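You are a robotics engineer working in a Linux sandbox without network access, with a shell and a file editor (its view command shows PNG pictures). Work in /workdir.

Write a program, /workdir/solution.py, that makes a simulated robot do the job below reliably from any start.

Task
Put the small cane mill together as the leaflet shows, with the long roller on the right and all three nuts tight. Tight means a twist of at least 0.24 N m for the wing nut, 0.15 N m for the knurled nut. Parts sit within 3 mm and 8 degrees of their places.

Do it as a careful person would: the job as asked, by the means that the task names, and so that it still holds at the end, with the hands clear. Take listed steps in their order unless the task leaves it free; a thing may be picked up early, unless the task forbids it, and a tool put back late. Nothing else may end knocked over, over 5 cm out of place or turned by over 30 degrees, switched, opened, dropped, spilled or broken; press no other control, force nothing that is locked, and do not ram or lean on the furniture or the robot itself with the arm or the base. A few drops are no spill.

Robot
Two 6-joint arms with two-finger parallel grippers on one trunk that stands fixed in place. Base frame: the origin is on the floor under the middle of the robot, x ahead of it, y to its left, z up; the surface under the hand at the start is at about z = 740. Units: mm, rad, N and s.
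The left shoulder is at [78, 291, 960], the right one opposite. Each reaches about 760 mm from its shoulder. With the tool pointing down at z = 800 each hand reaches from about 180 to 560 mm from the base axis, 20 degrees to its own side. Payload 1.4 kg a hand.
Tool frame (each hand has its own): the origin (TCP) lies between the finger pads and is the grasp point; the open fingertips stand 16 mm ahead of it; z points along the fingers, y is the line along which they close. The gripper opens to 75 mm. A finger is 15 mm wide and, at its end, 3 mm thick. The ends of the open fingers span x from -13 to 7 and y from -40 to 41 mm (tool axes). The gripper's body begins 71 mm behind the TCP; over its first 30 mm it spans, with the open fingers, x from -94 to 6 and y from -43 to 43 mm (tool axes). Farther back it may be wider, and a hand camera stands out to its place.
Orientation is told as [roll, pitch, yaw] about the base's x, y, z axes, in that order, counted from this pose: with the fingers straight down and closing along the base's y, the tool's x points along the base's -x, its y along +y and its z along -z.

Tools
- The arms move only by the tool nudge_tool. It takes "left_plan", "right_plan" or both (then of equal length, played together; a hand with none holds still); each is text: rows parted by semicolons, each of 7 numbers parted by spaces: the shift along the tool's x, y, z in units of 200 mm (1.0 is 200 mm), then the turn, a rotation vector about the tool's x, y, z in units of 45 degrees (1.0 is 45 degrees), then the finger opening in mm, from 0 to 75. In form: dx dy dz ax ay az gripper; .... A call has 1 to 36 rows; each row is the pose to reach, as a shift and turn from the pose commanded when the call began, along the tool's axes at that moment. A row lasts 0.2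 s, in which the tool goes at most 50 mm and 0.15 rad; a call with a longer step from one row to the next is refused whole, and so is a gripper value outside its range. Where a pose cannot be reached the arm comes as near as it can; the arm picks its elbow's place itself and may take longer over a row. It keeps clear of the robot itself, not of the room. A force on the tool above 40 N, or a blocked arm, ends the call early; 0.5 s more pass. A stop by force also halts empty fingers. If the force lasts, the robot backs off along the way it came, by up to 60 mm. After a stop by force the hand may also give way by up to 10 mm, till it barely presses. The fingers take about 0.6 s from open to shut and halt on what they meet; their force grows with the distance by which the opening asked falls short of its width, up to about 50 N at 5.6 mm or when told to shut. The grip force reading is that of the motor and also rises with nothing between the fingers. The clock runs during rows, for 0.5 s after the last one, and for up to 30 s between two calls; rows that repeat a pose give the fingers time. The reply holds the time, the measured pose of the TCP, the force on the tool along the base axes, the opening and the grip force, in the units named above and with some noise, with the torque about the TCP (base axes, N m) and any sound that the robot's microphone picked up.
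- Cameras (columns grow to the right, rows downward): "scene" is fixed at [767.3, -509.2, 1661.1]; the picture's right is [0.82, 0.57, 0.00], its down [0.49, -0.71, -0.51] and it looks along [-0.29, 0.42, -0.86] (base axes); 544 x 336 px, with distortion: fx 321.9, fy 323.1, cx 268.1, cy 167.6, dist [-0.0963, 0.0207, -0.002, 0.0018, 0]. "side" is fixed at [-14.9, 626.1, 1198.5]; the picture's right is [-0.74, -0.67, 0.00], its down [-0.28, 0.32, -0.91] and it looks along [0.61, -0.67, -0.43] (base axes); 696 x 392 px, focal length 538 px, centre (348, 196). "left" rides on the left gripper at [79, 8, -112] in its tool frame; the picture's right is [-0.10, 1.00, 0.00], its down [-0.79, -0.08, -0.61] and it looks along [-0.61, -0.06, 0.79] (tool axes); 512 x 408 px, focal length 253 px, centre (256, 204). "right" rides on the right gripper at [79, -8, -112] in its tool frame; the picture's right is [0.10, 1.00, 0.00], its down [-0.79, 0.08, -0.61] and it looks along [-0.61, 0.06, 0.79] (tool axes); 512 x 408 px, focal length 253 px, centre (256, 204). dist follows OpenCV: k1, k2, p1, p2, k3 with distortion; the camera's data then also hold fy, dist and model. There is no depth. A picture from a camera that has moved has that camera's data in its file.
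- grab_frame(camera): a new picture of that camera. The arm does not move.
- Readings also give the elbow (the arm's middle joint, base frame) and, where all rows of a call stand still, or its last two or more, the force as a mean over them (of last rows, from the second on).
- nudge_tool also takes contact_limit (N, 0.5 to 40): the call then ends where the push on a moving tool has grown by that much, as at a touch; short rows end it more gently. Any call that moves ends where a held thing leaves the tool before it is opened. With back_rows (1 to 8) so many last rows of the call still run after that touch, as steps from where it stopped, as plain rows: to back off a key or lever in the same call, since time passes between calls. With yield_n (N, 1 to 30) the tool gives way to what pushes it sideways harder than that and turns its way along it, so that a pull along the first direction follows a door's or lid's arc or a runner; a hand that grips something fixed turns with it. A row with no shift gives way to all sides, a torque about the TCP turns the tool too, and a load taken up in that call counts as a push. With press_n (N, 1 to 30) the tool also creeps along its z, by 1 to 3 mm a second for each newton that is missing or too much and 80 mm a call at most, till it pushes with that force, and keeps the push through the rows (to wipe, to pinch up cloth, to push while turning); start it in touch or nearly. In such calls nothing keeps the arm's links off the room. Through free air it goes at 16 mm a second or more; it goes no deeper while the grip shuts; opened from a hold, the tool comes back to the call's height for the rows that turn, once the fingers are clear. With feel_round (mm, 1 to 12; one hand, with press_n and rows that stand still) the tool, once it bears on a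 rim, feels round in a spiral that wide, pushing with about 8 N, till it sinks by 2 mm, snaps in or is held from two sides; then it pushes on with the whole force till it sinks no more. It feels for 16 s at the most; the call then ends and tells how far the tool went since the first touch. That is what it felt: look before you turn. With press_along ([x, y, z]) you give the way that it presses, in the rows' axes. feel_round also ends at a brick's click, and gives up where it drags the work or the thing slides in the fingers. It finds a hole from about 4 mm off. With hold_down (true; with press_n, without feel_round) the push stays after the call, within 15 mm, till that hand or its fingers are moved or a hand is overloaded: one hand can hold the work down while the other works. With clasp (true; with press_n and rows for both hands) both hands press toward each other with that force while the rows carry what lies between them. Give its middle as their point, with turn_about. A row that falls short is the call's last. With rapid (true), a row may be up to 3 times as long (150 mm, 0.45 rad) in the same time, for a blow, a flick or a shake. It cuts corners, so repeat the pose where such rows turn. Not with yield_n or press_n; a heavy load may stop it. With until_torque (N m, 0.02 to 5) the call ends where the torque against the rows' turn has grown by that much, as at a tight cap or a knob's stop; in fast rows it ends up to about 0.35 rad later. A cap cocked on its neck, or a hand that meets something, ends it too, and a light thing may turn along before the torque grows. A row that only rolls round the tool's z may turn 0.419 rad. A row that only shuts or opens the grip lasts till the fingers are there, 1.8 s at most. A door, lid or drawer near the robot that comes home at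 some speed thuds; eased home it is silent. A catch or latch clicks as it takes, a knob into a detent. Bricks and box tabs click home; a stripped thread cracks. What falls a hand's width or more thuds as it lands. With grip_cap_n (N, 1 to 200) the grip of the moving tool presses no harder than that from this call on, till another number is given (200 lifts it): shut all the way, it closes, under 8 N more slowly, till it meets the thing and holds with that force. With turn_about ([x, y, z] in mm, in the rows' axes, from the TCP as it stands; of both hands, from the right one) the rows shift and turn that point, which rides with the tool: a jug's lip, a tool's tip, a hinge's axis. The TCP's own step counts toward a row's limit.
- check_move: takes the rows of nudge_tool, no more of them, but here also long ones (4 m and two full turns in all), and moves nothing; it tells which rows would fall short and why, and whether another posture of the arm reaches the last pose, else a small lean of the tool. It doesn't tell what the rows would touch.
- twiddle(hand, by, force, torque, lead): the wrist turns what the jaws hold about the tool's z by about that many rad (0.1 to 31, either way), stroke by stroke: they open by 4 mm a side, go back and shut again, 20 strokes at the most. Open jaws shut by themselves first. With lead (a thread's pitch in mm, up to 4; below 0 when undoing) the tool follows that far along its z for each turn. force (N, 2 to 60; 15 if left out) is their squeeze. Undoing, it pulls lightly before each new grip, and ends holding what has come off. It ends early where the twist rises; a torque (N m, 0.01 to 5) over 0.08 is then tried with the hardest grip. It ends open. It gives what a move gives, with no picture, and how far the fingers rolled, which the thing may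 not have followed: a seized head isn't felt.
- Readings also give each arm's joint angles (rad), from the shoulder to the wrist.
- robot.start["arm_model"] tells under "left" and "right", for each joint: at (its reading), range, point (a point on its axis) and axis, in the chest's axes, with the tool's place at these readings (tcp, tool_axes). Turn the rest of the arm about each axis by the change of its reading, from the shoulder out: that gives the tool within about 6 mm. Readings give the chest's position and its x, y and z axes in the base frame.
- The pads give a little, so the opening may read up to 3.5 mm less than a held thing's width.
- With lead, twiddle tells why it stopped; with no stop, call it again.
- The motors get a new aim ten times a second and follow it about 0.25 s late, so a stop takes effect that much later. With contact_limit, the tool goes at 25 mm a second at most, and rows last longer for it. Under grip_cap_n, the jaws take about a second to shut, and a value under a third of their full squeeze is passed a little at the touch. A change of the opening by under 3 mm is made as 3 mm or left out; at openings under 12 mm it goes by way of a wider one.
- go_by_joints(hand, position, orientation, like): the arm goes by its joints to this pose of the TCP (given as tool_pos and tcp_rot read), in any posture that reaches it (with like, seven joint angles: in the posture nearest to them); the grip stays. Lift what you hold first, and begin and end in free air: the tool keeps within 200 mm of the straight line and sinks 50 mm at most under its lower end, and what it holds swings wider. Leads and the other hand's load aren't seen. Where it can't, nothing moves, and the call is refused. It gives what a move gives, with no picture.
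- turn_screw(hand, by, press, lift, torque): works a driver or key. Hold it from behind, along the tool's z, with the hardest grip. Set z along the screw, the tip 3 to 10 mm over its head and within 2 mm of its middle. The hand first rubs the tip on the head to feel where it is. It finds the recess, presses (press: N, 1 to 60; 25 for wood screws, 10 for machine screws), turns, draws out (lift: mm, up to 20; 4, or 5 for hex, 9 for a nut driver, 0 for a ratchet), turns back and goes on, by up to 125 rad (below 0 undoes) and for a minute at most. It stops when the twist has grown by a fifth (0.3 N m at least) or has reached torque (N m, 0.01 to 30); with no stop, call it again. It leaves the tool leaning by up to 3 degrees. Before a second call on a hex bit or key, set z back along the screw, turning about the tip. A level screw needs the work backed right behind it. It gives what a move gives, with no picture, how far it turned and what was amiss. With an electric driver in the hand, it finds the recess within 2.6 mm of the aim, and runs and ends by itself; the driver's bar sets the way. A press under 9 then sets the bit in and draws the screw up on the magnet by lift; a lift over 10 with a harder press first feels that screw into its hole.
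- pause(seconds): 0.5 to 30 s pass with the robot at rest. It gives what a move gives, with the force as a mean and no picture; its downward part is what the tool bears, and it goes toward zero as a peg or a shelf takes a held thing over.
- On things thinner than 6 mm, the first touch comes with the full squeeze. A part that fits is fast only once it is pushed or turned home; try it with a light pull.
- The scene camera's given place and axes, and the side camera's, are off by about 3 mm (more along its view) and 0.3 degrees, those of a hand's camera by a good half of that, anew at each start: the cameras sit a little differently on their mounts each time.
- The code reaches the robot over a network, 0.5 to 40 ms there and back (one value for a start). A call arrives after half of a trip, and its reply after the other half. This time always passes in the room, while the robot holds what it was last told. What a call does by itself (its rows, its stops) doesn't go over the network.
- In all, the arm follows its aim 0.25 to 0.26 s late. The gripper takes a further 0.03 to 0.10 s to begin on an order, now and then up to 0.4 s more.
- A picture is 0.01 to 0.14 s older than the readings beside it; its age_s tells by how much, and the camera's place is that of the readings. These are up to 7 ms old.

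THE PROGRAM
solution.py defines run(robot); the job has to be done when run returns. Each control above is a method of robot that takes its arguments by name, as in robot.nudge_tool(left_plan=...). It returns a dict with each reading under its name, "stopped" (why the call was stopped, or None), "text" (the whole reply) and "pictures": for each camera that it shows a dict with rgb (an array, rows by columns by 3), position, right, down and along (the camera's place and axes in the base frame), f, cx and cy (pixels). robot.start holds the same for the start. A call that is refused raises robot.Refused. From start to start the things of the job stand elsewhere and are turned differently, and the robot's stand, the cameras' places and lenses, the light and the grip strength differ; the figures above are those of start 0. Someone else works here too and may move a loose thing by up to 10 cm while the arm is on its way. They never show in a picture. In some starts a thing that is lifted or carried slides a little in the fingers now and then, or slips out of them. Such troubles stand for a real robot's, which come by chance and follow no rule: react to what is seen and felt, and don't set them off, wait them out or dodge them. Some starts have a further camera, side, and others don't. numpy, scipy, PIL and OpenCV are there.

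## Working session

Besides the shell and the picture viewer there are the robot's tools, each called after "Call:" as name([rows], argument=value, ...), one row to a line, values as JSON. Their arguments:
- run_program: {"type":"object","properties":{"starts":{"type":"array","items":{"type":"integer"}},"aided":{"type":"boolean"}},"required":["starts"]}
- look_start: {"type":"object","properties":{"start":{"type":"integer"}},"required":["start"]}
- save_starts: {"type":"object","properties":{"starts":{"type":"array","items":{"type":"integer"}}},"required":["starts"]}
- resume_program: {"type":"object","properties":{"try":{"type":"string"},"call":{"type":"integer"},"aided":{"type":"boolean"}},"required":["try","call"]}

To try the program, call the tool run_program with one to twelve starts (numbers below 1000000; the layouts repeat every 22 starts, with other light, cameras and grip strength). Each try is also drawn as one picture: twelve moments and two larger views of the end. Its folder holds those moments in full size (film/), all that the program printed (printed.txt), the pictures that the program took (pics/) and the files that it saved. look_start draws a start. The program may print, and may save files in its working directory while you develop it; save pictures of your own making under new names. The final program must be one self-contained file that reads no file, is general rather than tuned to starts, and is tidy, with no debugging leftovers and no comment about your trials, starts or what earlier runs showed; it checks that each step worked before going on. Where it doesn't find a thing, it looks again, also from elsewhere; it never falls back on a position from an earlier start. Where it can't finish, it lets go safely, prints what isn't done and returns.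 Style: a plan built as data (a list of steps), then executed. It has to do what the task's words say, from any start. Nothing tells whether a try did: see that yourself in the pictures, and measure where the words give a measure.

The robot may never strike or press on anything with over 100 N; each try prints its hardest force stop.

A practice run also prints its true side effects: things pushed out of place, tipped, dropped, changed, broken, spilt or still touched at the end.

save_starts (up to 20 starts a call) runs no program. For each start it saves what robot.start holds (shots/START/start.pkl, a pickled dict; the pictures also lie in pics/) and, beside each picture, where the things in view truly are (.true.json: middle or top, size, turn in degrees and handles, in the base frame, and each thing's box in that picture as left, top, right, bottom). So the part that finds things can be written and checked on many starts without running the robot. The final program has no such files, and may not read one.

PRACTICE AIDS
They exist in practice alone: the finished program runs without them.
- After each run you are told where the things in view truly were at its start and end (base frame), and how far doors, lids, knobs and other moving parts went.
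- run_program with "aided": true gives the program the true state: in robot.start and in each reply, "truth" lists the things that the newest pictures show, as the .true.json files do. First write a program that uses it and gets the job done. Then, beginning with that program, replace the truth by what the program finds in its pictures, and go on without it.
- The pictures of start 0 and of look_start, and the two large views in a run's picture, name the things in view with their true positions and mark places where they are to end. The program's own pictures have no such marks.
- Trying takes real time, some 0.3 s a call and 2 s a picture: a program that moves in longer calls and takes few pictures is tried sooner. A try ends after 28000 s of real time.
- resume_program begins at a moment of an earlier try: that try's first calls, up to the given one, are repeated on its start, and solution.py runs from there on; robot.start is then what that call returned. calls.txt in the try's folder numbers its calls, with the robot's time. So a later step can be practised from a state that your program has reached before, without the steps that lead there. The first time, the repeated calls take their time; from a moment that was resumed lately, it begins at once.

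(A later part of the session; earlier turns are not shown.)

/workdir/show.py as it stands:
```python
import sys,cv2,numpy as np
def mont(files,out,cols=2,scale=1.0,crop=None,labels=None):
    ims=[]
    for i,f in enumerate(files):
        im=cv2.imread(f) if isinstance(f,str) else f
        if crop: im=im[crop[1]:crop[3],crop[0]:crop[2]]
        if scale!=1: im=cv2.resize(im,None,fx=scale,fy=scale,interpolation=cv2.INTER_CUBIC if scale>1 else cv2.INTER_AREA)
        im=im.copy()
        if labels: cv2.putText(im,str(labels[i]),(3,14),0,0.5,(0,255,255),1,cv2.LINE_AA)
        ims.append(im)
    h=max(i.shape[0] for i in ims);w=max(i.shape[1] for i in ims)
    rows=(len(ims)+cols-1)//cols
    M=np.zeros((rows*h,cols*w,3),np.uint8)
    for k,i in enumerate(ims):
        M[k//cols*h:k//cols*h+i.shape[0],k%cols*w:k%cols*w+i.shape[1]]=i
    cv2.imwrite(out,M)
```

View /workdir/v/a.png

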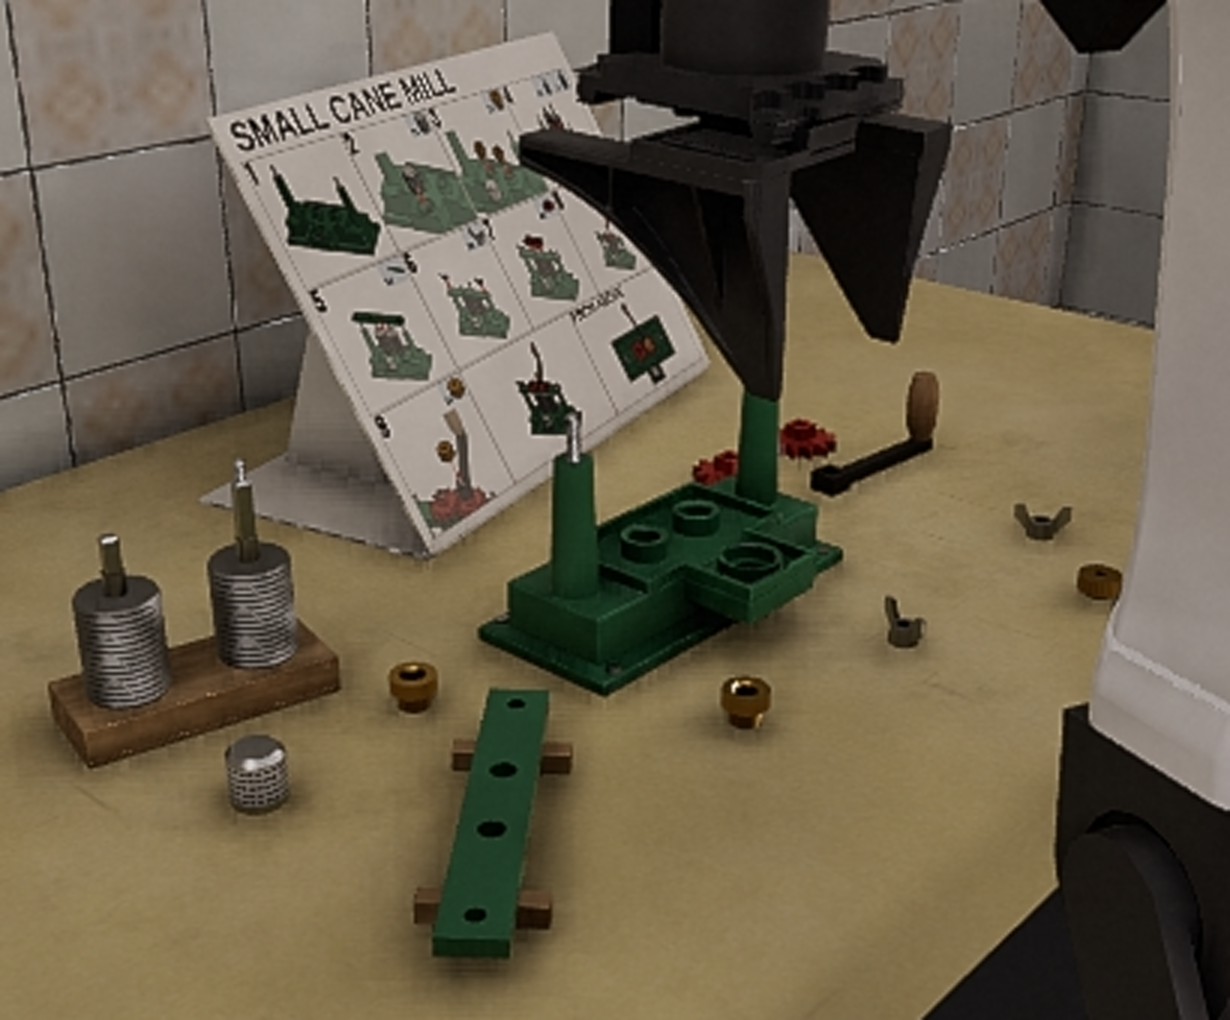

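View /workdir/v/b.png

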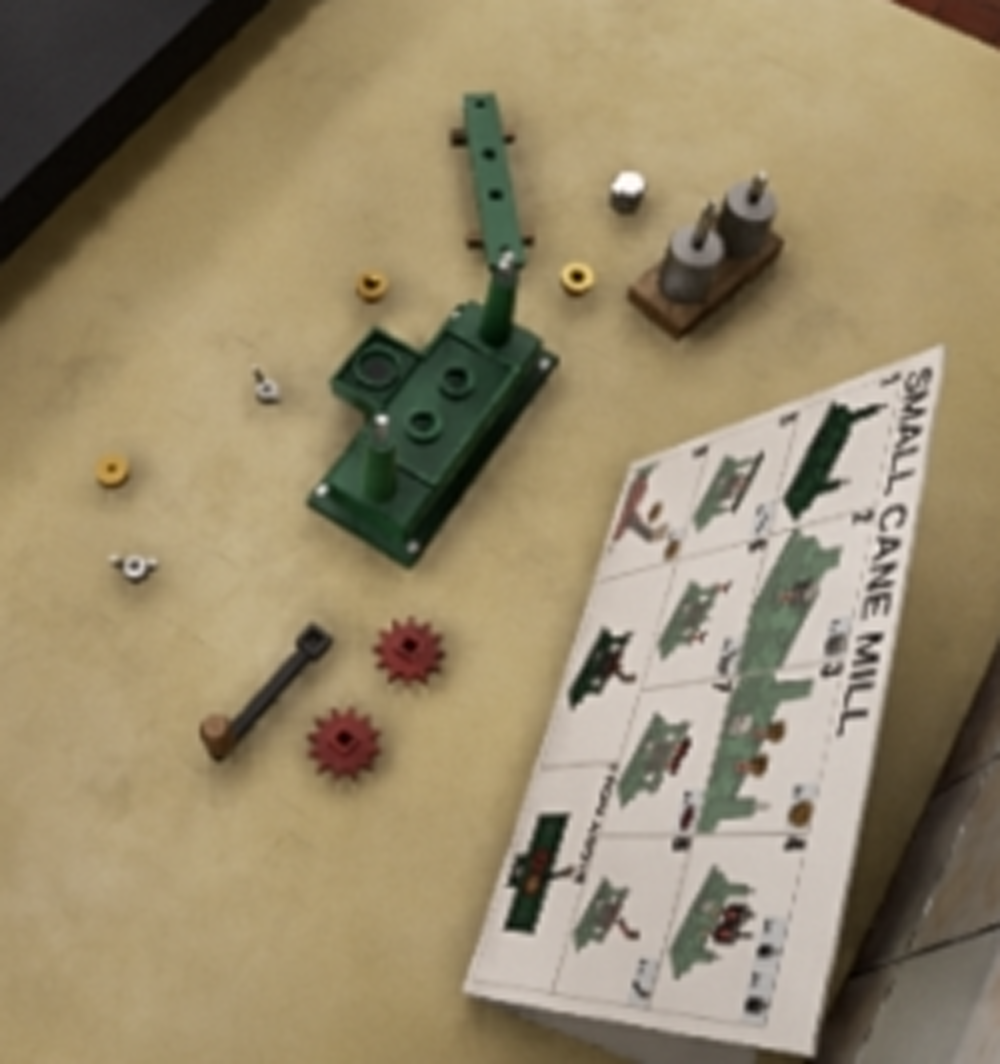

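View /workdir/v/c.png

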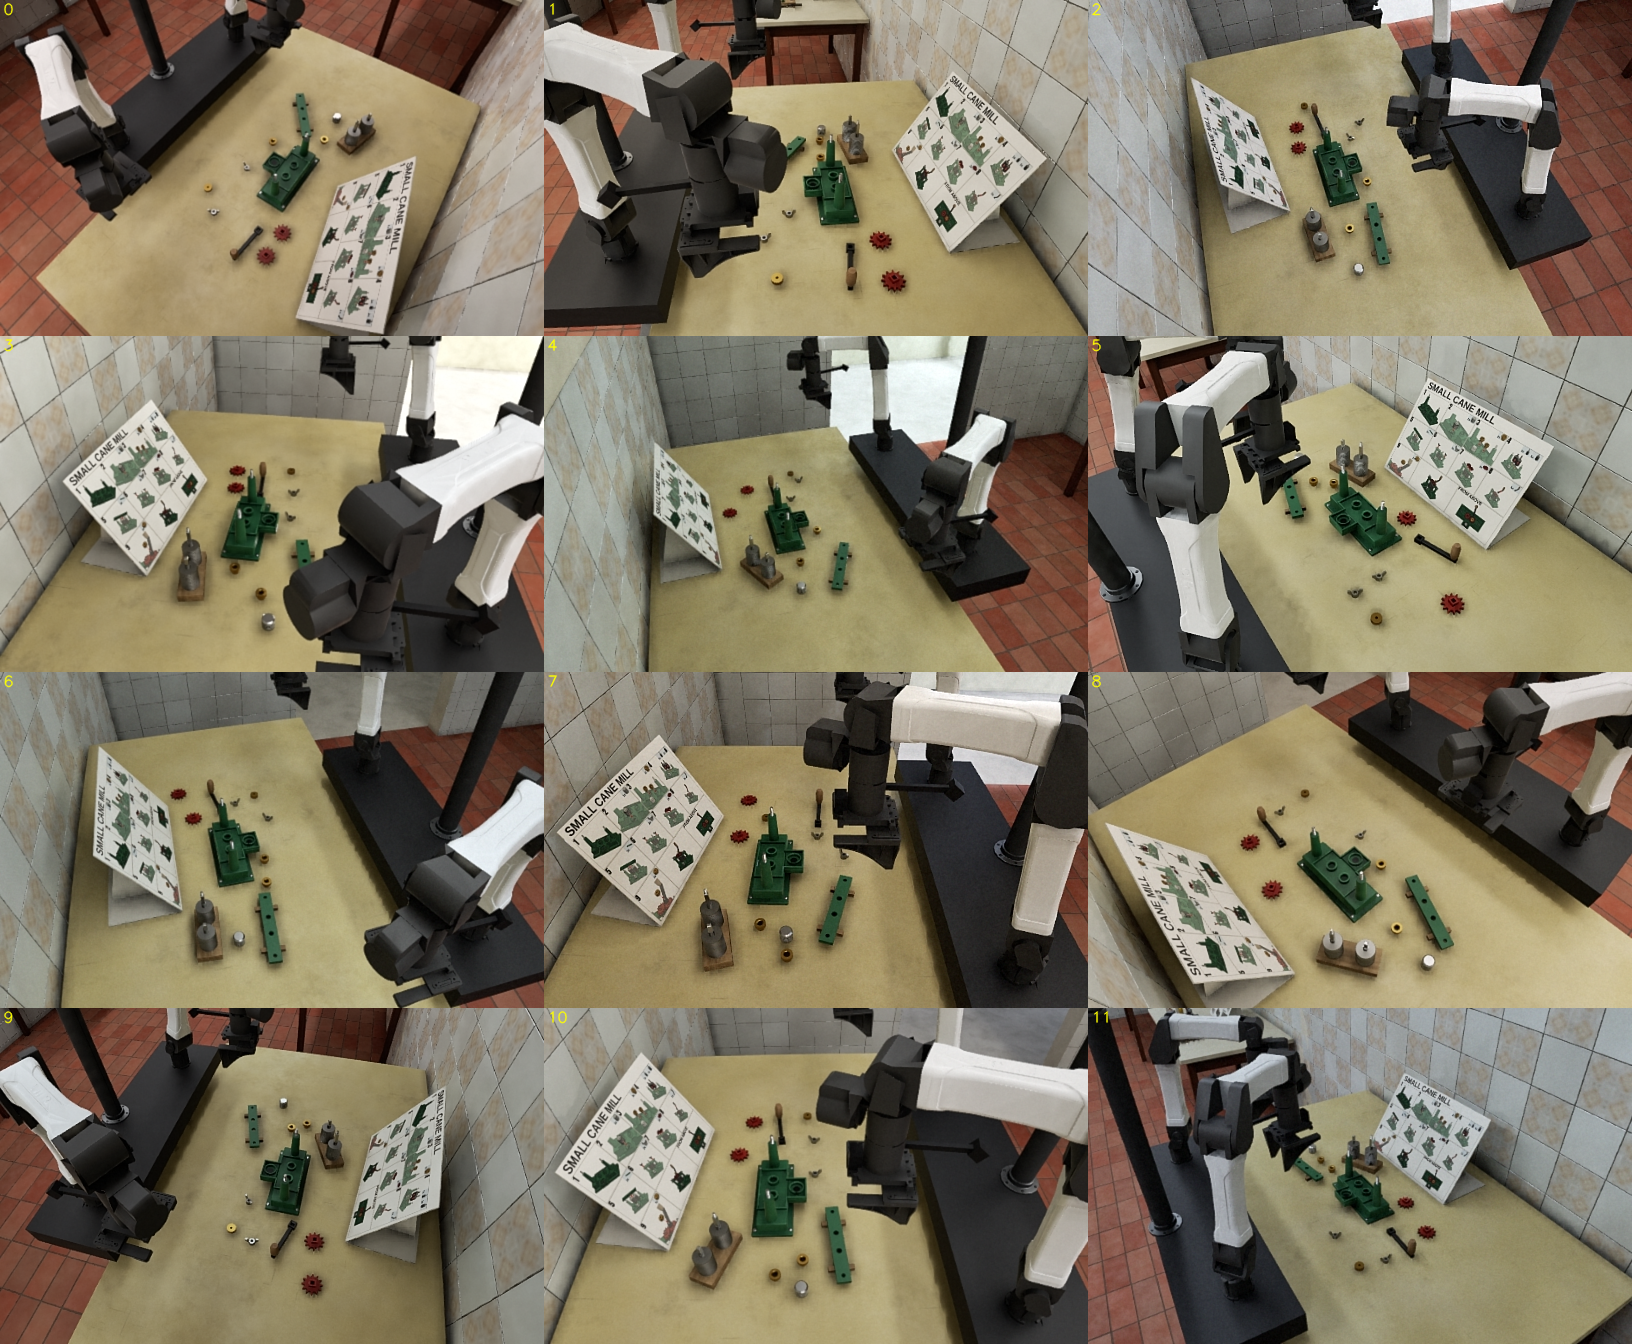

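```bash
cd /workdir; python3 -c "
from show import *
mont(['shots/%d/pics/000_side.png'%i for i in range(12)],'v/c.png',3,0.85,labels=range(12))
"
python3 -c "
import pickle
for s in range(40):
    d=pickle.load(open(f'shots/{s}/start.pkl','rb'))
    print(s,d['left_tool_pos'],d['right_tool_pos'],d['chest position'],[(c,p['rgb'].shape[:2],round(p['f']),p.get('model')) for c,p in d['pictures'].items()],d['pictures']['scene']['position'])
"
```

```text
0 [289.3, 167.5, 1020.2] [275.3, -445.3, 1015.7] [-0.1, 0.1, 960.2] [('scene', (336, 544), 322, 'radial'), ('right', (408, 512), 253, None), ('left', (408, 512), 253, None), ('side', (392, 696), 538, None)] [ 767.3 -509.2 1661.1]
1 [280.3, 183.4, 1019.9] [275.5, -437.3, 1015.9] [-0.1, 0.1, 960.1] [('scene', (336, 544), 368, 'radial'), ('right', (408, 512), 253, None), ('left', (408, 512), 253, None), ('side', (392, 696), 466, None)] [ 404.1 -795.6 1437.3]
2 [300.3, 140.5, 1021.7] [271.8, -451.7, 1016.0] [0.2, -0.0, 959.9] [('scene', (336, 544), 417, 'radial'), ('right', (408, 512), 253, None), ('left', (408, 512), 253, None), ('side', (392, 696), 538, None)] [ 685.2  682.2 1901.7]
3 [244.9, 479.6, 1016.9] [272.4, -440.6, 1018.5] [0.2, -0.0, 960.1] [('scene', (336, 544), 413, 'radial'), ('right', (408, 512), 253, None), ('left', (408, 512), 253, None), ('side', (392, 696), 538, None)] [ 354.7  782.  1512.6]
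4 [258.9, 465.5, 1017.6] [263.5, -455.5, 1016.0] [-0.1, -0.1, 959.9] [('scene', (336, 544), 417, 'radial'), ('right', (408, 512), 253, None), ('left', (408, 512), 253, None), ('side', (392, 696), 538, None)] [ 729.1 1036.8 1707.5]
5 [301.8, 150.9, 1020.8] [264.4, -63.8, 1021.1] [0.1, 0.2, 959.8] [('scene', (336, 544), 388, 'radial'), ('right', (408, 512), 253, None), ('left', (408, 512), 253, None), ('side', (392, 696), 538, None)] [  98.2 -644.9 1520.4]
6 [286.0, 425.2, 1016.6] [227.0, -493.3, 1019.8] [-0.1, -0.2, 960.0] [('scene', (336, 544), 417, 'radial'), ('right', (408, 512), 253, None), ('left', (408, 512), 253, None), ('side', (392, 696), 538, None)] [ 611.5  669.2 1652.2]
7 [298.4, 153.6, 1020.2] [279.2, -437.5, 1017.3] [-0.0, -0.1, 960.1] [('scene', (336, 544), 374, 'radial'), ('right', (408, 512), 253, None), ('left', (408, 512), 253, None), ('side', (392, 696), 538, None)] [ 422.2  631.5 1454.4]
8 [301.7, 146.3, 1020.9] [272.5, -451.1, 1015.9] [-0.0, -0.1, 960.1] [('scene', (336, 544), 376, 'radial'), ('right', (408, 512), 253, None), ('left', (408, 512), 253, None), ('side', (392, 696), 426, None)] [ 836.1  349.5 1587.2]
9 [302.7, 151.4, 1020.2] [280.5, -436.1, 1017.0] [-0.1, 0.0, 960.1] [('scene', (336, 544), 340, 'radial'), ('right', (408, 512), 253, None), ('left', (408, 512), 253, None), ('side', (392, 696), 448, None)] [ 613.  -667.6 1596. ]
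10 [291.8, 166.0, 1022.1] [274.4, -439.6, 1016.5] [0.1, -0.3, 960.0] [('scene', (336, 544), 373, 'radial'), ('right', (408, 512), 253, None), ('left', (408, 512), 253, None), ('side', (392, 696), 538, None)] [ 445.9  535.5 1509.3]
11 [279.1, 185.3, 1020.0] [258.7, -94.8, 1019.7] [-0.1, 0.1, 960.1] [('scene', (336, 544), 417, 'radial'), ('right', (408, 512), 253, None), ('left', (408, 512), 253, None), ('side', (392, 696), 476, None)] [ -12.  -939.5 1604.7]
12 [303.5, 147.0, 1021.0] [271.9, -441.4, 1016.2] [0.0, 0.0, 960.1] [('scene', (336, 544), 417, 'radial'), ('right', (408, 512), 253, None), ('left', (408, 512), 253, None), ('side', (392, 696), 530, None)] [ 159.7  955.6 1558.3]
13 [290.6, 165.4, 1019.6] [265.6, -460.0, 1015.7] [-0.0, 0.2, 960.1] [('scene', (336, 544), 319, 'radial'), ('right', (408, 512), 253, None), ('left', (408, 512), 253, None), ('side', (392, 696), 417, None)] [ 823.7 -605.5 1558.8]
14 [278.7, 185.7, 1019.0] [399.9, -302.9, 883.4] [-0.1, 0.0, 960.0] [('scene', (336, 544), 368, 'radial'), ('right', (408, 512), 253, None), ('left', (408, 512), 253, None), ('side', (392, 696), 538, None)] [ 846.2  465.  1546.2]
15 [256.6, 469.4, 1017.2] [266.8, -453.4, 1016.9] [0.1, -0.0, 960.0] [('scene', (336, 544), 388, 'radial'), ('right', (408, 512), 253, None), ('left', (408, 512), 253, None), ('side', (392, 696), 520, None)] [  -2.4  293.9 1745. ]
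16 [248.0, 476.6, 1016.7] [274.3, -447.2, 1016.5] [0.1, -0.1, 960.0] [('scene', (336, 544), 328, 'radial'), ('right', (408, 512), 253, None), ('left', (408, 512), 253, None), ('side', (392, 696), 538, None)] [ 866.4 -694.1 1425.3]
17 [298.1, 154.3, 1020.8] [273.0, -445.3, 1016.4] [-0.1, 0.2, 960.1] [('scene', (336, 544), 348, 'radial'), ('right', (408, 512), 253, None), ('left', (408, 512), 253, None), ('side', (392, 696), 491, None)] [ 691.8  444.9 1596.2]
18 [300.7, 147.0, 1020.7] [273.2, -444.2, 1016.1] [0.0, 0.0, 960.0] [('scene', (336, 544), 371, 'radial'), ('right', (408, 512), 253, None), ('left', (408, 512), 253, None), ('side', (392, 696), 538, None)] [ 495.6  666.6 1389.4]
19 [305.3, 142.4, 1021.6] [275.0, -437.9, 1017.6] [0.1, -0.0, 959.9] [('scene', (336, 544), 417, 'radial'), ('right', (408, 512), 253, None), ('left', (408, 512), 253, None), ('side', (392, 696), 438, None)] [ -265.7 -1248.8  1785.9]
20 [280.3, 186.3, 1020.9] [276.8, -440.3, 1017.5] [0.1, 0.1, 960.0] [('scene', (336, 544), 370, 'radial'), ('right', (408, 512), 253, None), ('left', (408, 512), 253, None), ('side', (392, 696), 538, None)] [ 611.2 -702.1 1538.3]
21 [289.6, 165.1, 1020.5] [274.9, -441.3, 1015.8] [-0.3, 0.0, 960.1] [('scene', (336, 544), 399, 'radial'), ('right', (408, 512), 253, None), ('left', (408, 512), 253, None), ('side', (392, 696), 424, None)] [ 794.2  406.9 1623.7]
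22 [287.5, 170.8, 1020.2] [275.1, -445.0, 1015.5] [0.1, 0.1, 960.0] [('scene', (336, 544), 341, 'radial'), ('right', (408, 512), 253, None), ('left', (408, 512), 253, None), ('side', (392, 696), 538, None)] [ 815.1 -695.4 1476.5]
23 [298.5, 147.1, 1020.8] [277.5, -439.8, 1014.9] [-0.0, 0.0, 960.1] [('scene', (336, 544), 373, 'radial'), ('right', (408, 512), 253, None), ('left', (408, 512), 253, None), ('side', (392, 696), 462, None)] [ 353.  -678.7 1569.9]
24 [252.4, 472.8, 1016.2] [272.0, -451.9, 1016.0] [-0.0, -0.1, 959.8] [('scene', (336, 544), 395, 'radial'), ('right', (408, 512), 253, None), ('left', (408, 512), 253, None), ('side', (392, 696), 538, None)] [ 681.5  655.4 1627.3]
25 [283.2, 179.9, 1020.7] [273.6, -443.3, 1017.2] [-0.0, 0.2, 959.9] [('scene', (336, 544), 325, 'radial'), ('right', (408, 512), 253, None), ('left', (408, 512), 253, None), ('side', (392, 696), 521, None)] [ 866.6 -579.3 1497.2]
26 [258.2, 465.3, 1016.7] [265.9, -457.0, 1016.0] [-0.2, 0.0, 959.9] [('scene', (336, 544), 408, 'radial'), ('right', (408, 512), 253, None), ('left', (408, 512), 253, None), ('side', (392, 696), 538, None)] [ 118.   694.6 2007.8]
27 [296.5, 155.1, 1021.9] [267.4, -447.7, 1016.3] [-0.0, -0.0, 960.0] [('scene', (336, 544), 338, 'radial'), ('right', (408, 512), 253, None), ('left', (408, 512), 253, None), ('side', (392, 696), 538, None)] [ 556.1  632.2 1457. ]
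28 [286.0, 425.2, 1016.1] [291.1, -166.7, 1019.5] [-0.1, -0.1, 960.1] [('scene', (336, 544), 406, 'radial'), ('right', (408, 512), 253, None), ('left', (408, 512), 253, None), ('side', (392, 696), 538, None)] [  74.4 -725.9 1602.6]
29 [275.2, 187.6, 1019.6] [398.2, -300.6, 883.5] [-0.0, 0.1, 960.1] [('scene', (336, 544), 394, 'radial'), ('right', (408, 512), 253, None), ('left', (408, 512), 253, None), ('side', (392, 696), 538, None)] [ 427.6  636.1 1508.8]
30 [302.3, 140.1, 1021.5] [267.9, -449.6, 1015.4] [-0.1, -0.0, 960.0] [('scene', (336, 544), 334, 'radial'), ('right', (408, 512), 253, None), ('left', (408, 512), 253, None), ('side', (392, 696), 538, None)] [ 316.   628.1 1408.6]
31 [303.7, 140.6, 1020.7] [280.8, -436.0, 1016.7] [-0.2, -0.0, 960.1] [('scene', (336, 544), 417, 'radial'), ('right', (408, 512), 253, None), ('left', (408, 512), 253, None), ('side', (392, 696), 538, None)] [ 219.1  987.5 1570.2]
32 [287.4, 173.1, 1020.8] [275.8, -444.5, 1015.4] [0.1, -0.1, 960.1] [('scene', (336, 544), 397, 'radial'), ('right', (408, 512), 253, None), ('left', (408, 512), 253, None), ('side', (392, 696), 452, None)] [ 733.1  348.8 1607.3]
33 [285.8, 172.7, 1022.0] [399.0, -299.7, 883.0] [0.1, -0.2, 960.2] [('scene', (336, 544), 417, 'radial'), ('right', (408, 512), 253, None), ('left', (408, 512), 253, None), ('side', (392, 696), 538, None)] [  53.7  562.1 1944.1]
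34 [302.3, 137.9, 1020.6] [276.1, -444.3, 1015.6] [-0.2, 0.1, 960.0] [('scene', (336, 544), 348, 'radial'), ('right', (408, 512), 253, None), ('left', (408, 512), 253, None), ('side', (392, 696), 521, None)] [ 291.8  685.4 1366.9]
35 [258.7, 464.9, 1017.9] [302.4, -154.5, 1024.9] [-0.1, 0.0, 960.1] [('scene', (336, 544), 410, 'radial'), ('right', (408, 512), 253, None), ('left', (408, 512), 253, None), ('side', (392, 696), 439, None)] [ 487.8  819.5 1511.9]
36 [283.1, 174.9, 1020.4] [258.9, -98.3, 1020.3] [0.1, -0.0, 960.1] [('scene', (336, 544), 417, 'radial'), ('right', (408, 512), 253, None), ('left', (408, 512), 253, None), ('side', (392, 696), 518, None)] [  37.8 -845.6 1843. ]
37 [256.3, 467.7, 1016.9] [266.3, -456.0, 1016.3] [-0.1, 0.0, 960.1] [('scene', (336, 544), 330, 'radial'), ('right', (408, 512), 253, None), ('left', (408, 512), 253, None), ('side', (392, 696), 451, None)] [ -54.1  340.7 1691.5]
38 [249.6, 475.2, 1016.5] [271.8, -445.4, 1017.0] [0.1, -0.0, 959.9] [('scene', (336, 544), 417, 'radial'), ('right', (408, 512), 253, None), ('left', (408, 512), 253, None), ('side', (392, 696), 538, None)] [ 183.1  655.1 1640. ]
39 [289.7, 176.6, 1020.9] [274.4, -446.5, 1015.6] [-0.1, 0.0, 959.9] [('scene', (336, 544), 417, 'radial'), ('right', (408, 512), 253, None), ('left', (408, 512), 253, None), ('side', (392, 696), 538, None)] [  99.1  564.8 1943.7]
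```

View /workdir/v/c.png

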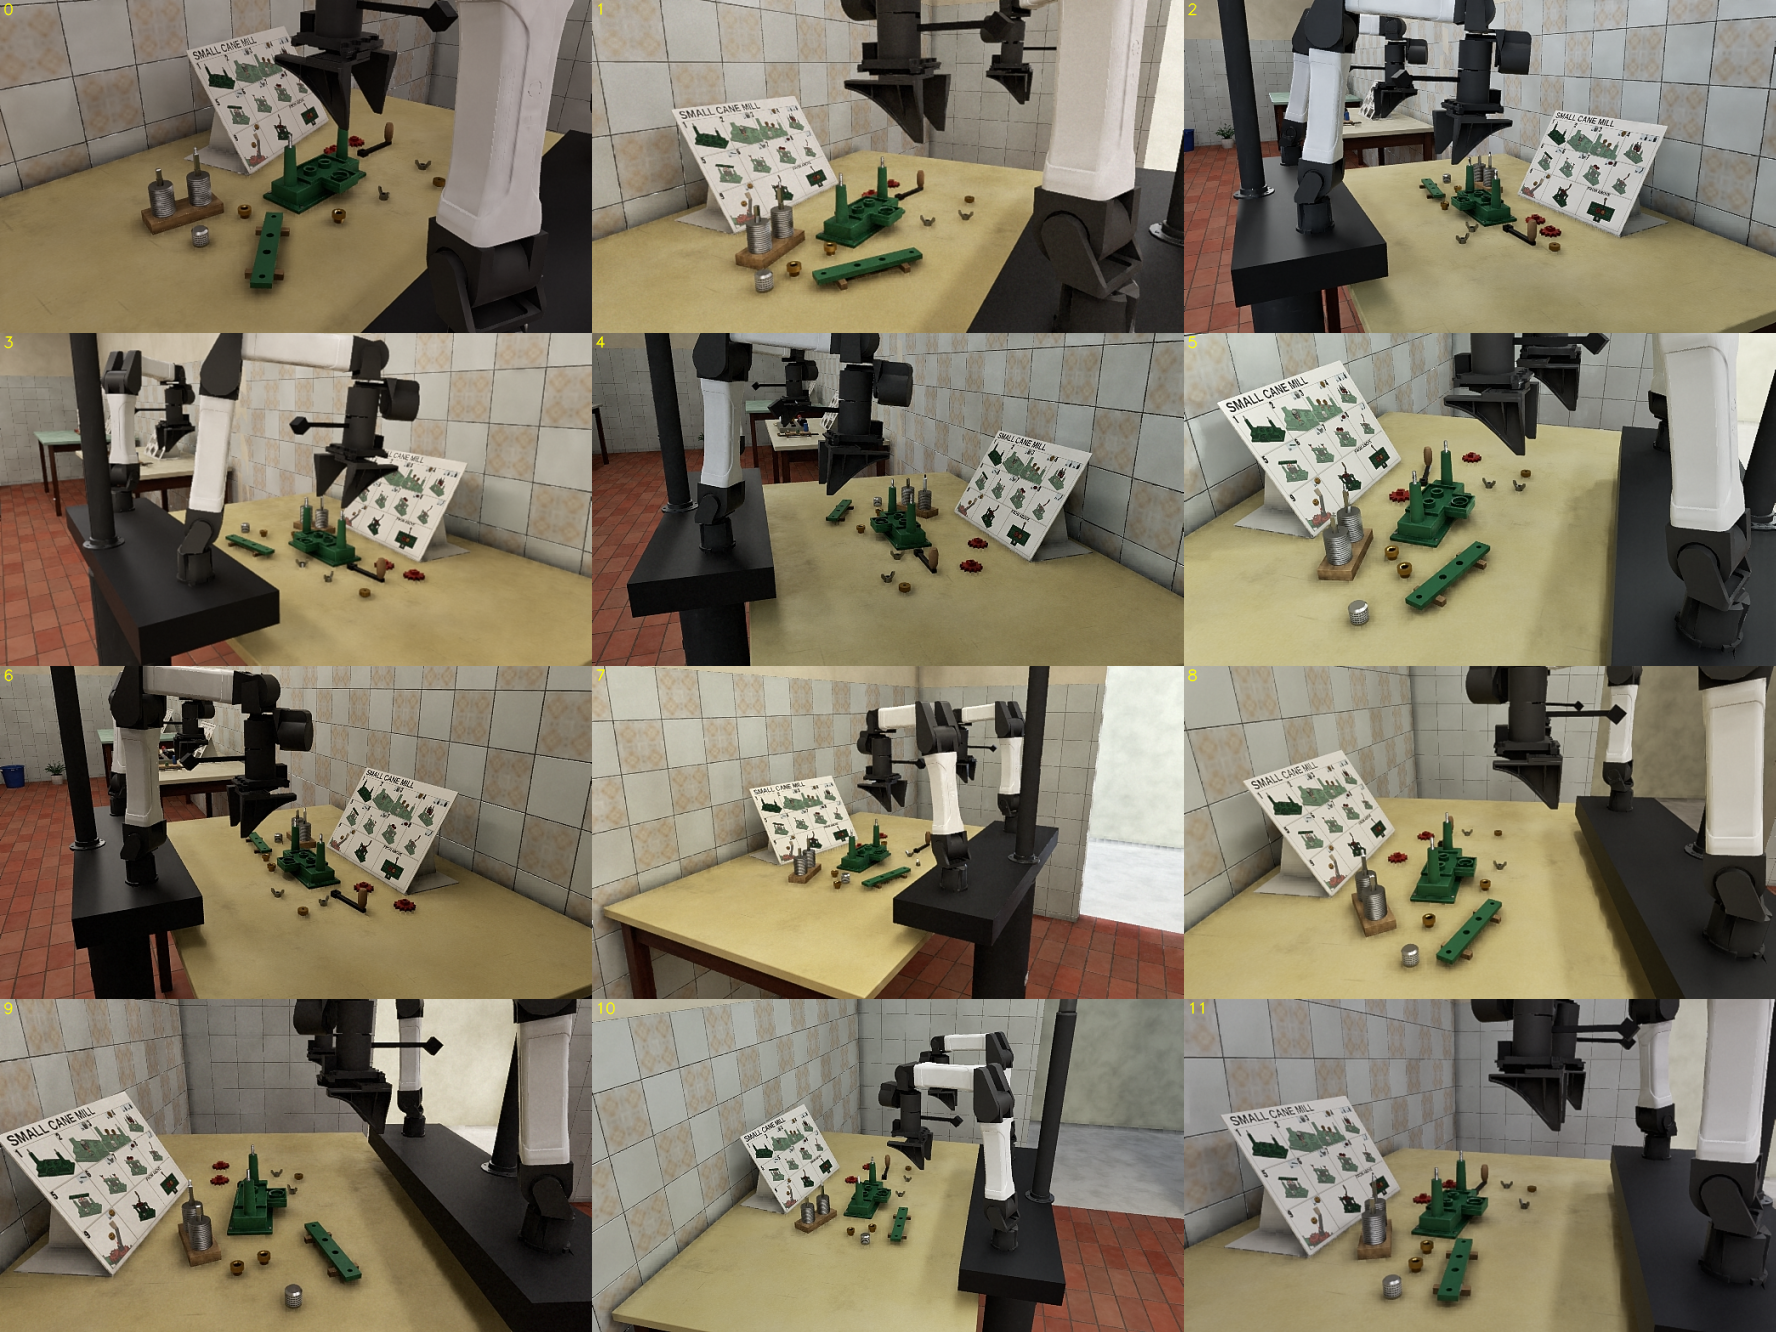

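```bash
cd /workdir; cat > solution.py <<'E'
import os, sys, pickle, time
import numpy as np
from scipy.spatial.transform import Rotation as Rot

R0 = np.diag([-1., 1., -1.])
def rpy2R(r): return Rot.from_euler('xyz', r).as_matrix() @ R0

class Arm:
    def __init__(s, robot, side):
        s.robot, s.side = robot, side
        st = robot.start
        s.p = np.array(st[side+'_tool_pos']); s.R = rpy2R(st[side+'_tcp_rot']); s.g = 75
    def go(s, p, R, g=None, step=35, astep=0.13, hold=2, **kw):
        if g is not None: s.g = g
        d = s.R.T @ (np.array(p) - s.p); rv = Rot.from_matrix(s.R.T @ R).as_rotvec()
        n = max(1, int(np.ceil(max(np.linalg.norm(d)/step, np.linalg.norm(rv)/astep))))
        rows = [np.r_[d*k/n/200, rv*k/n/(np.pi/4), s.g] for k in list(range(1, n+1))+[n]*hold]
        r = getattr(s.robot, 'nudge_tool')(**{s.side+'_plan': ';'.join(' '.join('%.5f' % v for v in w) for w in rows)}, **kw)
        s.p, s.R = np.array(p, float), R
        return r

def run(robot):
    print(os.getcwd(), os.listdir('.'))
    print(robot.start.keys())
    print(robot.start.get('truth'))
    a = Arm(robot, 'right')
    log = []
    def shot(r, c='right'):
        print(r['text']); print(r.keys(), list(r.get('pictures', {}).keys()))
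        t = time.time(); q = robot.grab_frame(camera=c); print('grab', time.time()-t, q.keys(), q['text'])
        log.append((r, q))
    shot(a.go([480, -200, 1020], rpy2R([0, -0.8, 0])))
    shot(a.go([600, -160, 1030], rpy2R([0, -0.9, 0])))
    shot(a.go([660, -200, 1060], rpy2R([0, -0.8, 0])))
    shot(a.go([660, -100, 1060], rpy2R([0, -0.8, 0])))
    shot(a.go([660, -100, 980], rpy2R([0, -0.8, 0])))
    shot(a.go([660, -200, 980], rpy2R([0, -0.8, 0])))
    shot(a.go([540, -40, 950], rpy2R([0, 0, 0])))
    shot(a.go([540, -40, 900], rpy2R([0, 0, 0])))
    pickle.dump(log, open('log.pkl', 'wb'))
E
```

```text
(no output)
```

Call:
run_program(starts=[0], aided=true)

```text
start 0: the program ran to its end; ended at 13 s after 16 calls; force stops 0; side effects: none; picture: runs/003_start0/film.png
truly, at the start (base frame, mm): brass bush middle [416.0, 31.0, 750.0], turned -126.0 degrees; short roller middle [654.0, 249.0, 799.0], turned -104.0 degrees; mill gear middle [620.0, -220.0, 749.0], turned -90.0 degrees; brass bush middle [558.0, 138.0, 750.0], turned -115.0 degrees; long roller middle [637.0, 179.0, 811.0], turned -104.0 degrees; mill gear middle [619.0, -304.0, 749.0], turned -97.0 degrees; bridge plate middle [439.0, 191.0, 757.0], turned -51.0 degrees; mill crank middle [553.0, -306.0, 770.0], turned -95.0 degrees; drain strainer middle [549.0, 247.0, 755.0], turned -99.0 degrees; wing nut middle [401.0, -101.0, 750.0], turned -23.0 degrees; wing nut middle [412.0, -284.0, 750.0], turned 30.0 degrees; knurled nut middle [344.0, -231.0, 747.0], turned -108.0 degrees; bridge rest middle [439.0, 191.0, 746.0], turned -51.0 degrees; drilled block middle [646.0, 214.0, 751.0], turned -104.0 degrees
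truly, at the end (base frame, mm): brass bush middle [416.0, 31.0, 750.0], turned -126.0 degrees; short roller middle [654.0, 249.0, 799.0], turned -104.0 degrees; mill gear middle [620.0, -220.0, 749.0], turned -90.0 degrees; brass bush middle [558.0, 138.0, 750.0], turned -115.0 degrees; long roller middle [637.0, 179.0, 811.0], turned -104.0 degrees; mill gear middle [619.0, -304.0, 749.0], turned -97.0 degrees; bridge plate middle [439.0, 191.0, 757.0], turned -51.0 degrees; mill crank middle [553.0, -306.0, 770.0], turned -95.0 degrees; drain strainer middle [549.0, 247.0, 755.0], turned -99.0 degrees; wing nut middle [401.0, -101.0, 750.0], turned -23.0 degrees; wing nut middle [412.0, -284.0, 750.0], turned 30.0 degrees; knurled nut middle [344.0, -231.0, 747.0], turned -108.0 degrees; cane mill leaflet middle [823.0, -170.0, 873.0], turned -77.0 degrees; bridge rest middle [439.0, 191.0, 746.0], turned -51.0 degrees; drilled block middle [646.0, 214.0, 751.0], turned -104.0 degrees
16, -0.387, 0.014]
right_force: [-9.0, -2.3, -2.0]
right_moment: [0.04, -0.08, 0.12]
right_opening: 74.9
right_finger_force: 0.2
right_joint angles: [0.227, 1.035, 0.0, 0.354, 1.37, 1.635, 0.197]
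right_elbow: [301.0, -244.1, 1095.1]
right hand out of reach, approached as far as the arm can: row 5 (row 5: the arm can't take that pose from this posture; short by 23.0 mm and 0.105 rad)
right joints allow a turn about the tool's z of: [1.745, -2.269]
chest position: [-0.1, 0.1, 960.2]
chest axes: [[1.0, 0.0, 0.0], [0.0, 1.0, 0.0], [0.0, 0.0, 1.0]]
dict_keys(['stopped', 'text', 'clock', 'left_tool_pos', 'left_tcp_rot', 'left_force', 'left_moment', 'left_opening', 'left_finger_force', 'left_joint angles', 'left_elbow', 'right_tool_pos', 'right_tcp_rot', 'right_force', 'right_moment', 'right_opening', 'right_finger_force', 'right_joint angles', 'right_elbow', 'right hand out of reach, approached as far as the arm can', "right joints allow a turn about the tool's z of", 'chest position', 'chest axes', 'truth', 'pictures']) []
grab 0.45069003105163574 dict_keys(['stopped', 'text', 'taken', 'truth', 'pictures']) taken
clock: 12.5
left_tool_pos: [289.4, 167.6, 1020.2]
left_tcp_rot: [-0.01, -0.005, -0.009]
left_force: [-0.8, -0.6, 0.2]
left_mean force: [-0.25, 0.28, 0.06]
left_moment: [-0.01, 0.0, -0.02]
left_opening: 74.9
left_finger_force: 0.1
left_joint angles: [0.449, 0.122, 0.0, 1.534, 1.475, 1.564, 0.442]
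left_elbow: [107.0, 277.0, 1222.1]
right_tool_pos: [585.3, -181.2, 918.6]
right_tcp_rot: [0.014, -0.372, 0.012]
right_force: [0.8, 1.1, 3.3]
right_mean force: [0.72, 0.11, 2.94]
right_moment: [0.03, 0.12, 0.09]
right_opening: 74.9
right_finger_force: 0.0
right_joint angles: [0.227, 1.056, 0.0, 0.48, 1.239, 1.635, 0.201]
right_elbow: [303.0, -244.0, 1090.1]
right joints allow a turn about the tool's z of: [1.745, -2.269]
chest position: [-0.1, 0.1, 960.2]
chest axes: [[1.0, 0.0, 0.0], [0.0, 1.0, 0.0], [0.0, 0.0, 1.0]]
dict_keys(['stopped', 'text', 'clock', 'left_tool_pos', 'left_tcp_rot', 'left_force', 'left_mean force', 'left_moment', 'left_opening', 'left_finger_force', 'left_joint angles', 'left_elbow', 'right_tool_pos', 'right_tcp_rot', 'right_force', 'right_mean force', 'right_moment', 'right_opening', 'right_finger_force', 'right_joint angles', 'right_elbow', "right joints allow a turn about the tool's z of", 'chest position', 'chest axes', 'truth', 'pictures']) []
grab 0.31379127502441406 dict_keys(['stopped', 'text', 'taken', 'truth', 'pictures']) taken
```

```bash
cd /workdir; ls -R runs/003_start0 | head -80; cat runs/003_start0/calls.txt | cut -c1-200; head -c 1200 runs/003_start0/printed.txt; grep -E "^(clock|right_tool_pos|right_tcp_rot|right hand|right_joint|right_force)" runs/003_start0/printed.txt
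```

```text
runs/003_start0:
calls.txt
film
film.png
log.pkl
pics
printed.txt
solution.py

runs/003_start0/film:
00_0s.png
01_0s.png
02_6s.png
03_6s.png
04_6s.png
05_6s.png
06_11s.png
07_11s.png
08_11s.png
09_11s.png
10_13s.png
11_13s.png

runs/003_start0/pics:
000_left.json
000_left.png
000_right.json
000_right.png
000_scene.json
000_scene.png
000_side.json
000_side.png
002_right.json
002_right.png
004_right.json
004_right.png
007_right.json
007_right.png
009_right.json
009_right.png
011_right.json
011_right.png
013_right.json
013_right.png
016_right.json
016_right.png
018_right.json
018_right.png
1 3.0 s nudge_tool
2 3.0 s grab_frame
3 4.7 s nudge_tool
4 4.7 s grab_frame
5 5.8 s nudge_tool
6 5.8 s grab_frame
7 6.6 s nudge_tool
8 6.6 s grab_frame
9 8.1 s nudge_tool
10 8.1 s grab_frame
11 9.7 s nudge_tool
12 9.7 s grab_frame
13 11.2 s nudge_tool
14 11.2 s grab_frame
15 12.5 s nudge_tool
16 12.5 s grab_frame
/workdir/runs/003_start0 ['.link', 'solution.py', 'printed.txt', 'pics']
dict_keys(['stopped', 'text', 'clock', 'left_tool_pos', 'left_tcp_rot', 'left_force', 'left_moment', 'left_opening', 'left_finger_force', 'left_joint angles', 'left_elbow', 'right_tool_pos', 'right_tcp_rot', 'right_force', 'right_moment', 'right_opening', 'right_finger_force', 'right_joint angles', 'right_elbow', 'chest position', 'chest axes', 'truth', 'pictures', 'arm_model'])
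[{'name': 'brass bush', 'centre': [416.0, 31.0, 750.0], 'size': [25.0, 25.0, 20.0], 'yaw': -126.0, 'tilt': 0, 'foot_top_z': [740.0, 760.0]}, {'name': 'short roller', 'centre': [654.0, 249.0, 799.0], 'size': [44.0, 44.0, 102.0], 'yaw': -104.0, 'tilt': 0, 'foot_top_z': [748.0, 850.0]}, {'name': 'mill gear', 'centre': [620.0, -220.0, 749.0], 'size': [54.0, 54.0, 19.0], 'yaw': -90.0, 'tilt': 0, 'foot_top_z': [740.0, 759.0]}, {'name': 'brass bush', 'centre': [558.0, 138.0, 750.0], 'size': [25.0, 25.0, 20.0], 'yaw': -115.0, 'tilt': 0, 'foot_top_z': [740.0, 760.0]}, {'name': 'long roller', 'centre': [637.0, 179.0, 811.0], 'size': [44.0, 44.0, 127.0], 'yaw': -104.0, 'tilt': 0, 'foot_top_z': [748.0, 875.0]}, {'name': 'mill gear', 'centre': [619clock: 3.0
right_tool_pos: [478.0, -199.7, 1031.4]
right_tcp_rot: [0.009, -0.81, 0.014]
right_force: [0.2, -0.4, 2.5]
right_joint angles: [0.29, 0.066, 0.0, 1.719, 0.564, 1.761, 0.192]
clock: 4.7
right_tool_pos: [599.4, -163.9, 1036.6]
right_tcp_rot: [0.026, -0.914, -0.012]
right_force: [-12.2, -5.3, -5.2]
right_joint angles: [0.297, 0.497, 0.0, 1.206, 0.543, 1.787, 0.19]
clock: 5.8
right_tool_pos: [646.9, -192.2, 1064.9]
right_tcp_rot: [0.01, -0.874, -0.028]
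right_force: [-9.5, -1.7, -3.7]
right_joint angles: [0.22, 0.901, 0.0, 0.372, 1.009, 1.749, 0.159]
right hand out of reach, approached as far as the arm can: row 3 (row 3: the arm can't take that pose from this posture; short by 21.0 mm and 0.035 rad)
clock: 6.6
right_tool_pos: [642.3, -184.7, 1061.1]
right_tcp_rot: [0.004, -0.854, -0.008]
right_force: [-7.9, -1.6, -1.7]
right_joint angles: [0.234, 0.925, 0.0, 0.325, 1.052, 1.749, 0.161]
right hand out of reach, approached as far as the arm can: row 1 (row 1: the arm can't take that pose from this posture; short by 23.0 mm and 0.0 rad)
clock: 8.1
right_tool_pos: [642.9, -179.4, 951.6]
right_tcp_rot: [-0.014, -0.784, 0.009]
right_force: [16.1, 4.3, 3.7]
right_joint angles: [0.241, 0.791, 0.0, 0.99, 0.593, 1.749, 0.168]
clock: 9.7
right_tool_pos: [643.0, -283.3, 952.4]
right_tcp_rot: [-0.007, -0.785, -0.023]
right_force: [16.0, 0.9, 2.4]
right_joint angles: [0.04, 0.712, 0.0, 1.124, 0.522, 1.621, 0.044]
clock: 11.2
right_tool_pos: [573.9, -183.2, 959.0]
right_tcp_rot: [0.016, -0.387, 0.014]
right_force: [-9.0, -2.3, -2.0]
right_joint angles: [0.227, 1.035, 0.0, 0.354, 1.37, 1.635, 0.197]
right hand out of reach, approached as far as the arm can: row 5 (row 5: the arm can't take that pose from this posture; short by 23.0 mm and 0.105 rad)
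clock: 12.5
right_tool_pos: [585.3, -181.2, 918.6]
right_tcp_rot: [0.014, -0.372, 0.012]
right_force: [0.8, 1.1, 3.3]
right_joint angles: [0.227, 1.056, 0.0, 0.48, 1.239, 1.635, 0.201]
```

View /workdir/runs/003_start0/film.png

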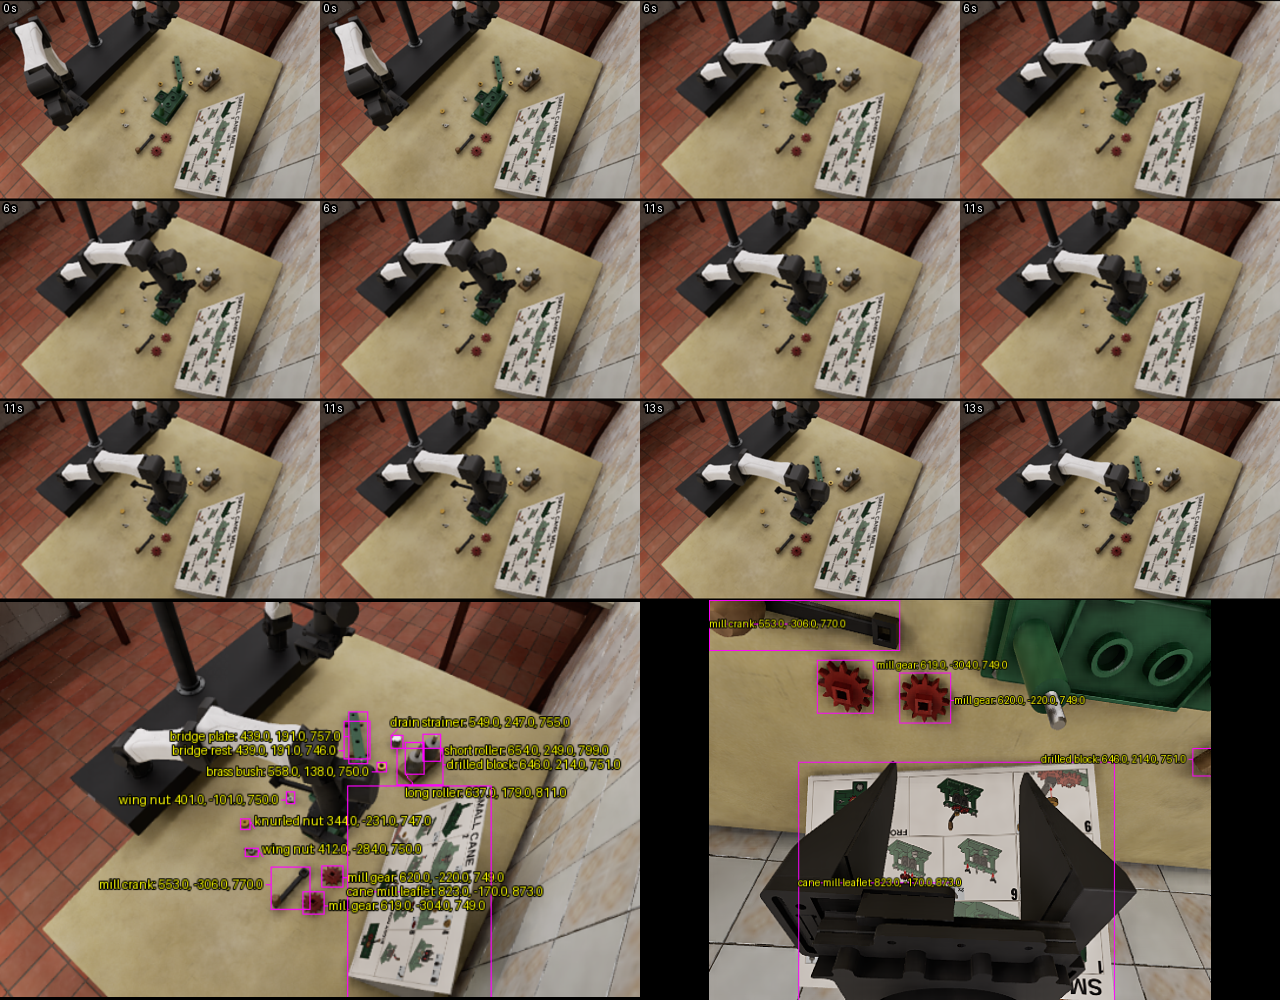

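```bash
cd /workdir; python3 -c "
from show import *
fs=['runs/003_start0/pics/%03d_right.png'%i for i in (4,7,11,13)]
ims=[cv2.rotate(cv2.imread(f),cv2.ROTATE_180) for f in fs]
mont(ims,'v/a.png',2,2,(0,120,512,408))
"
```

```text
(no output)
```

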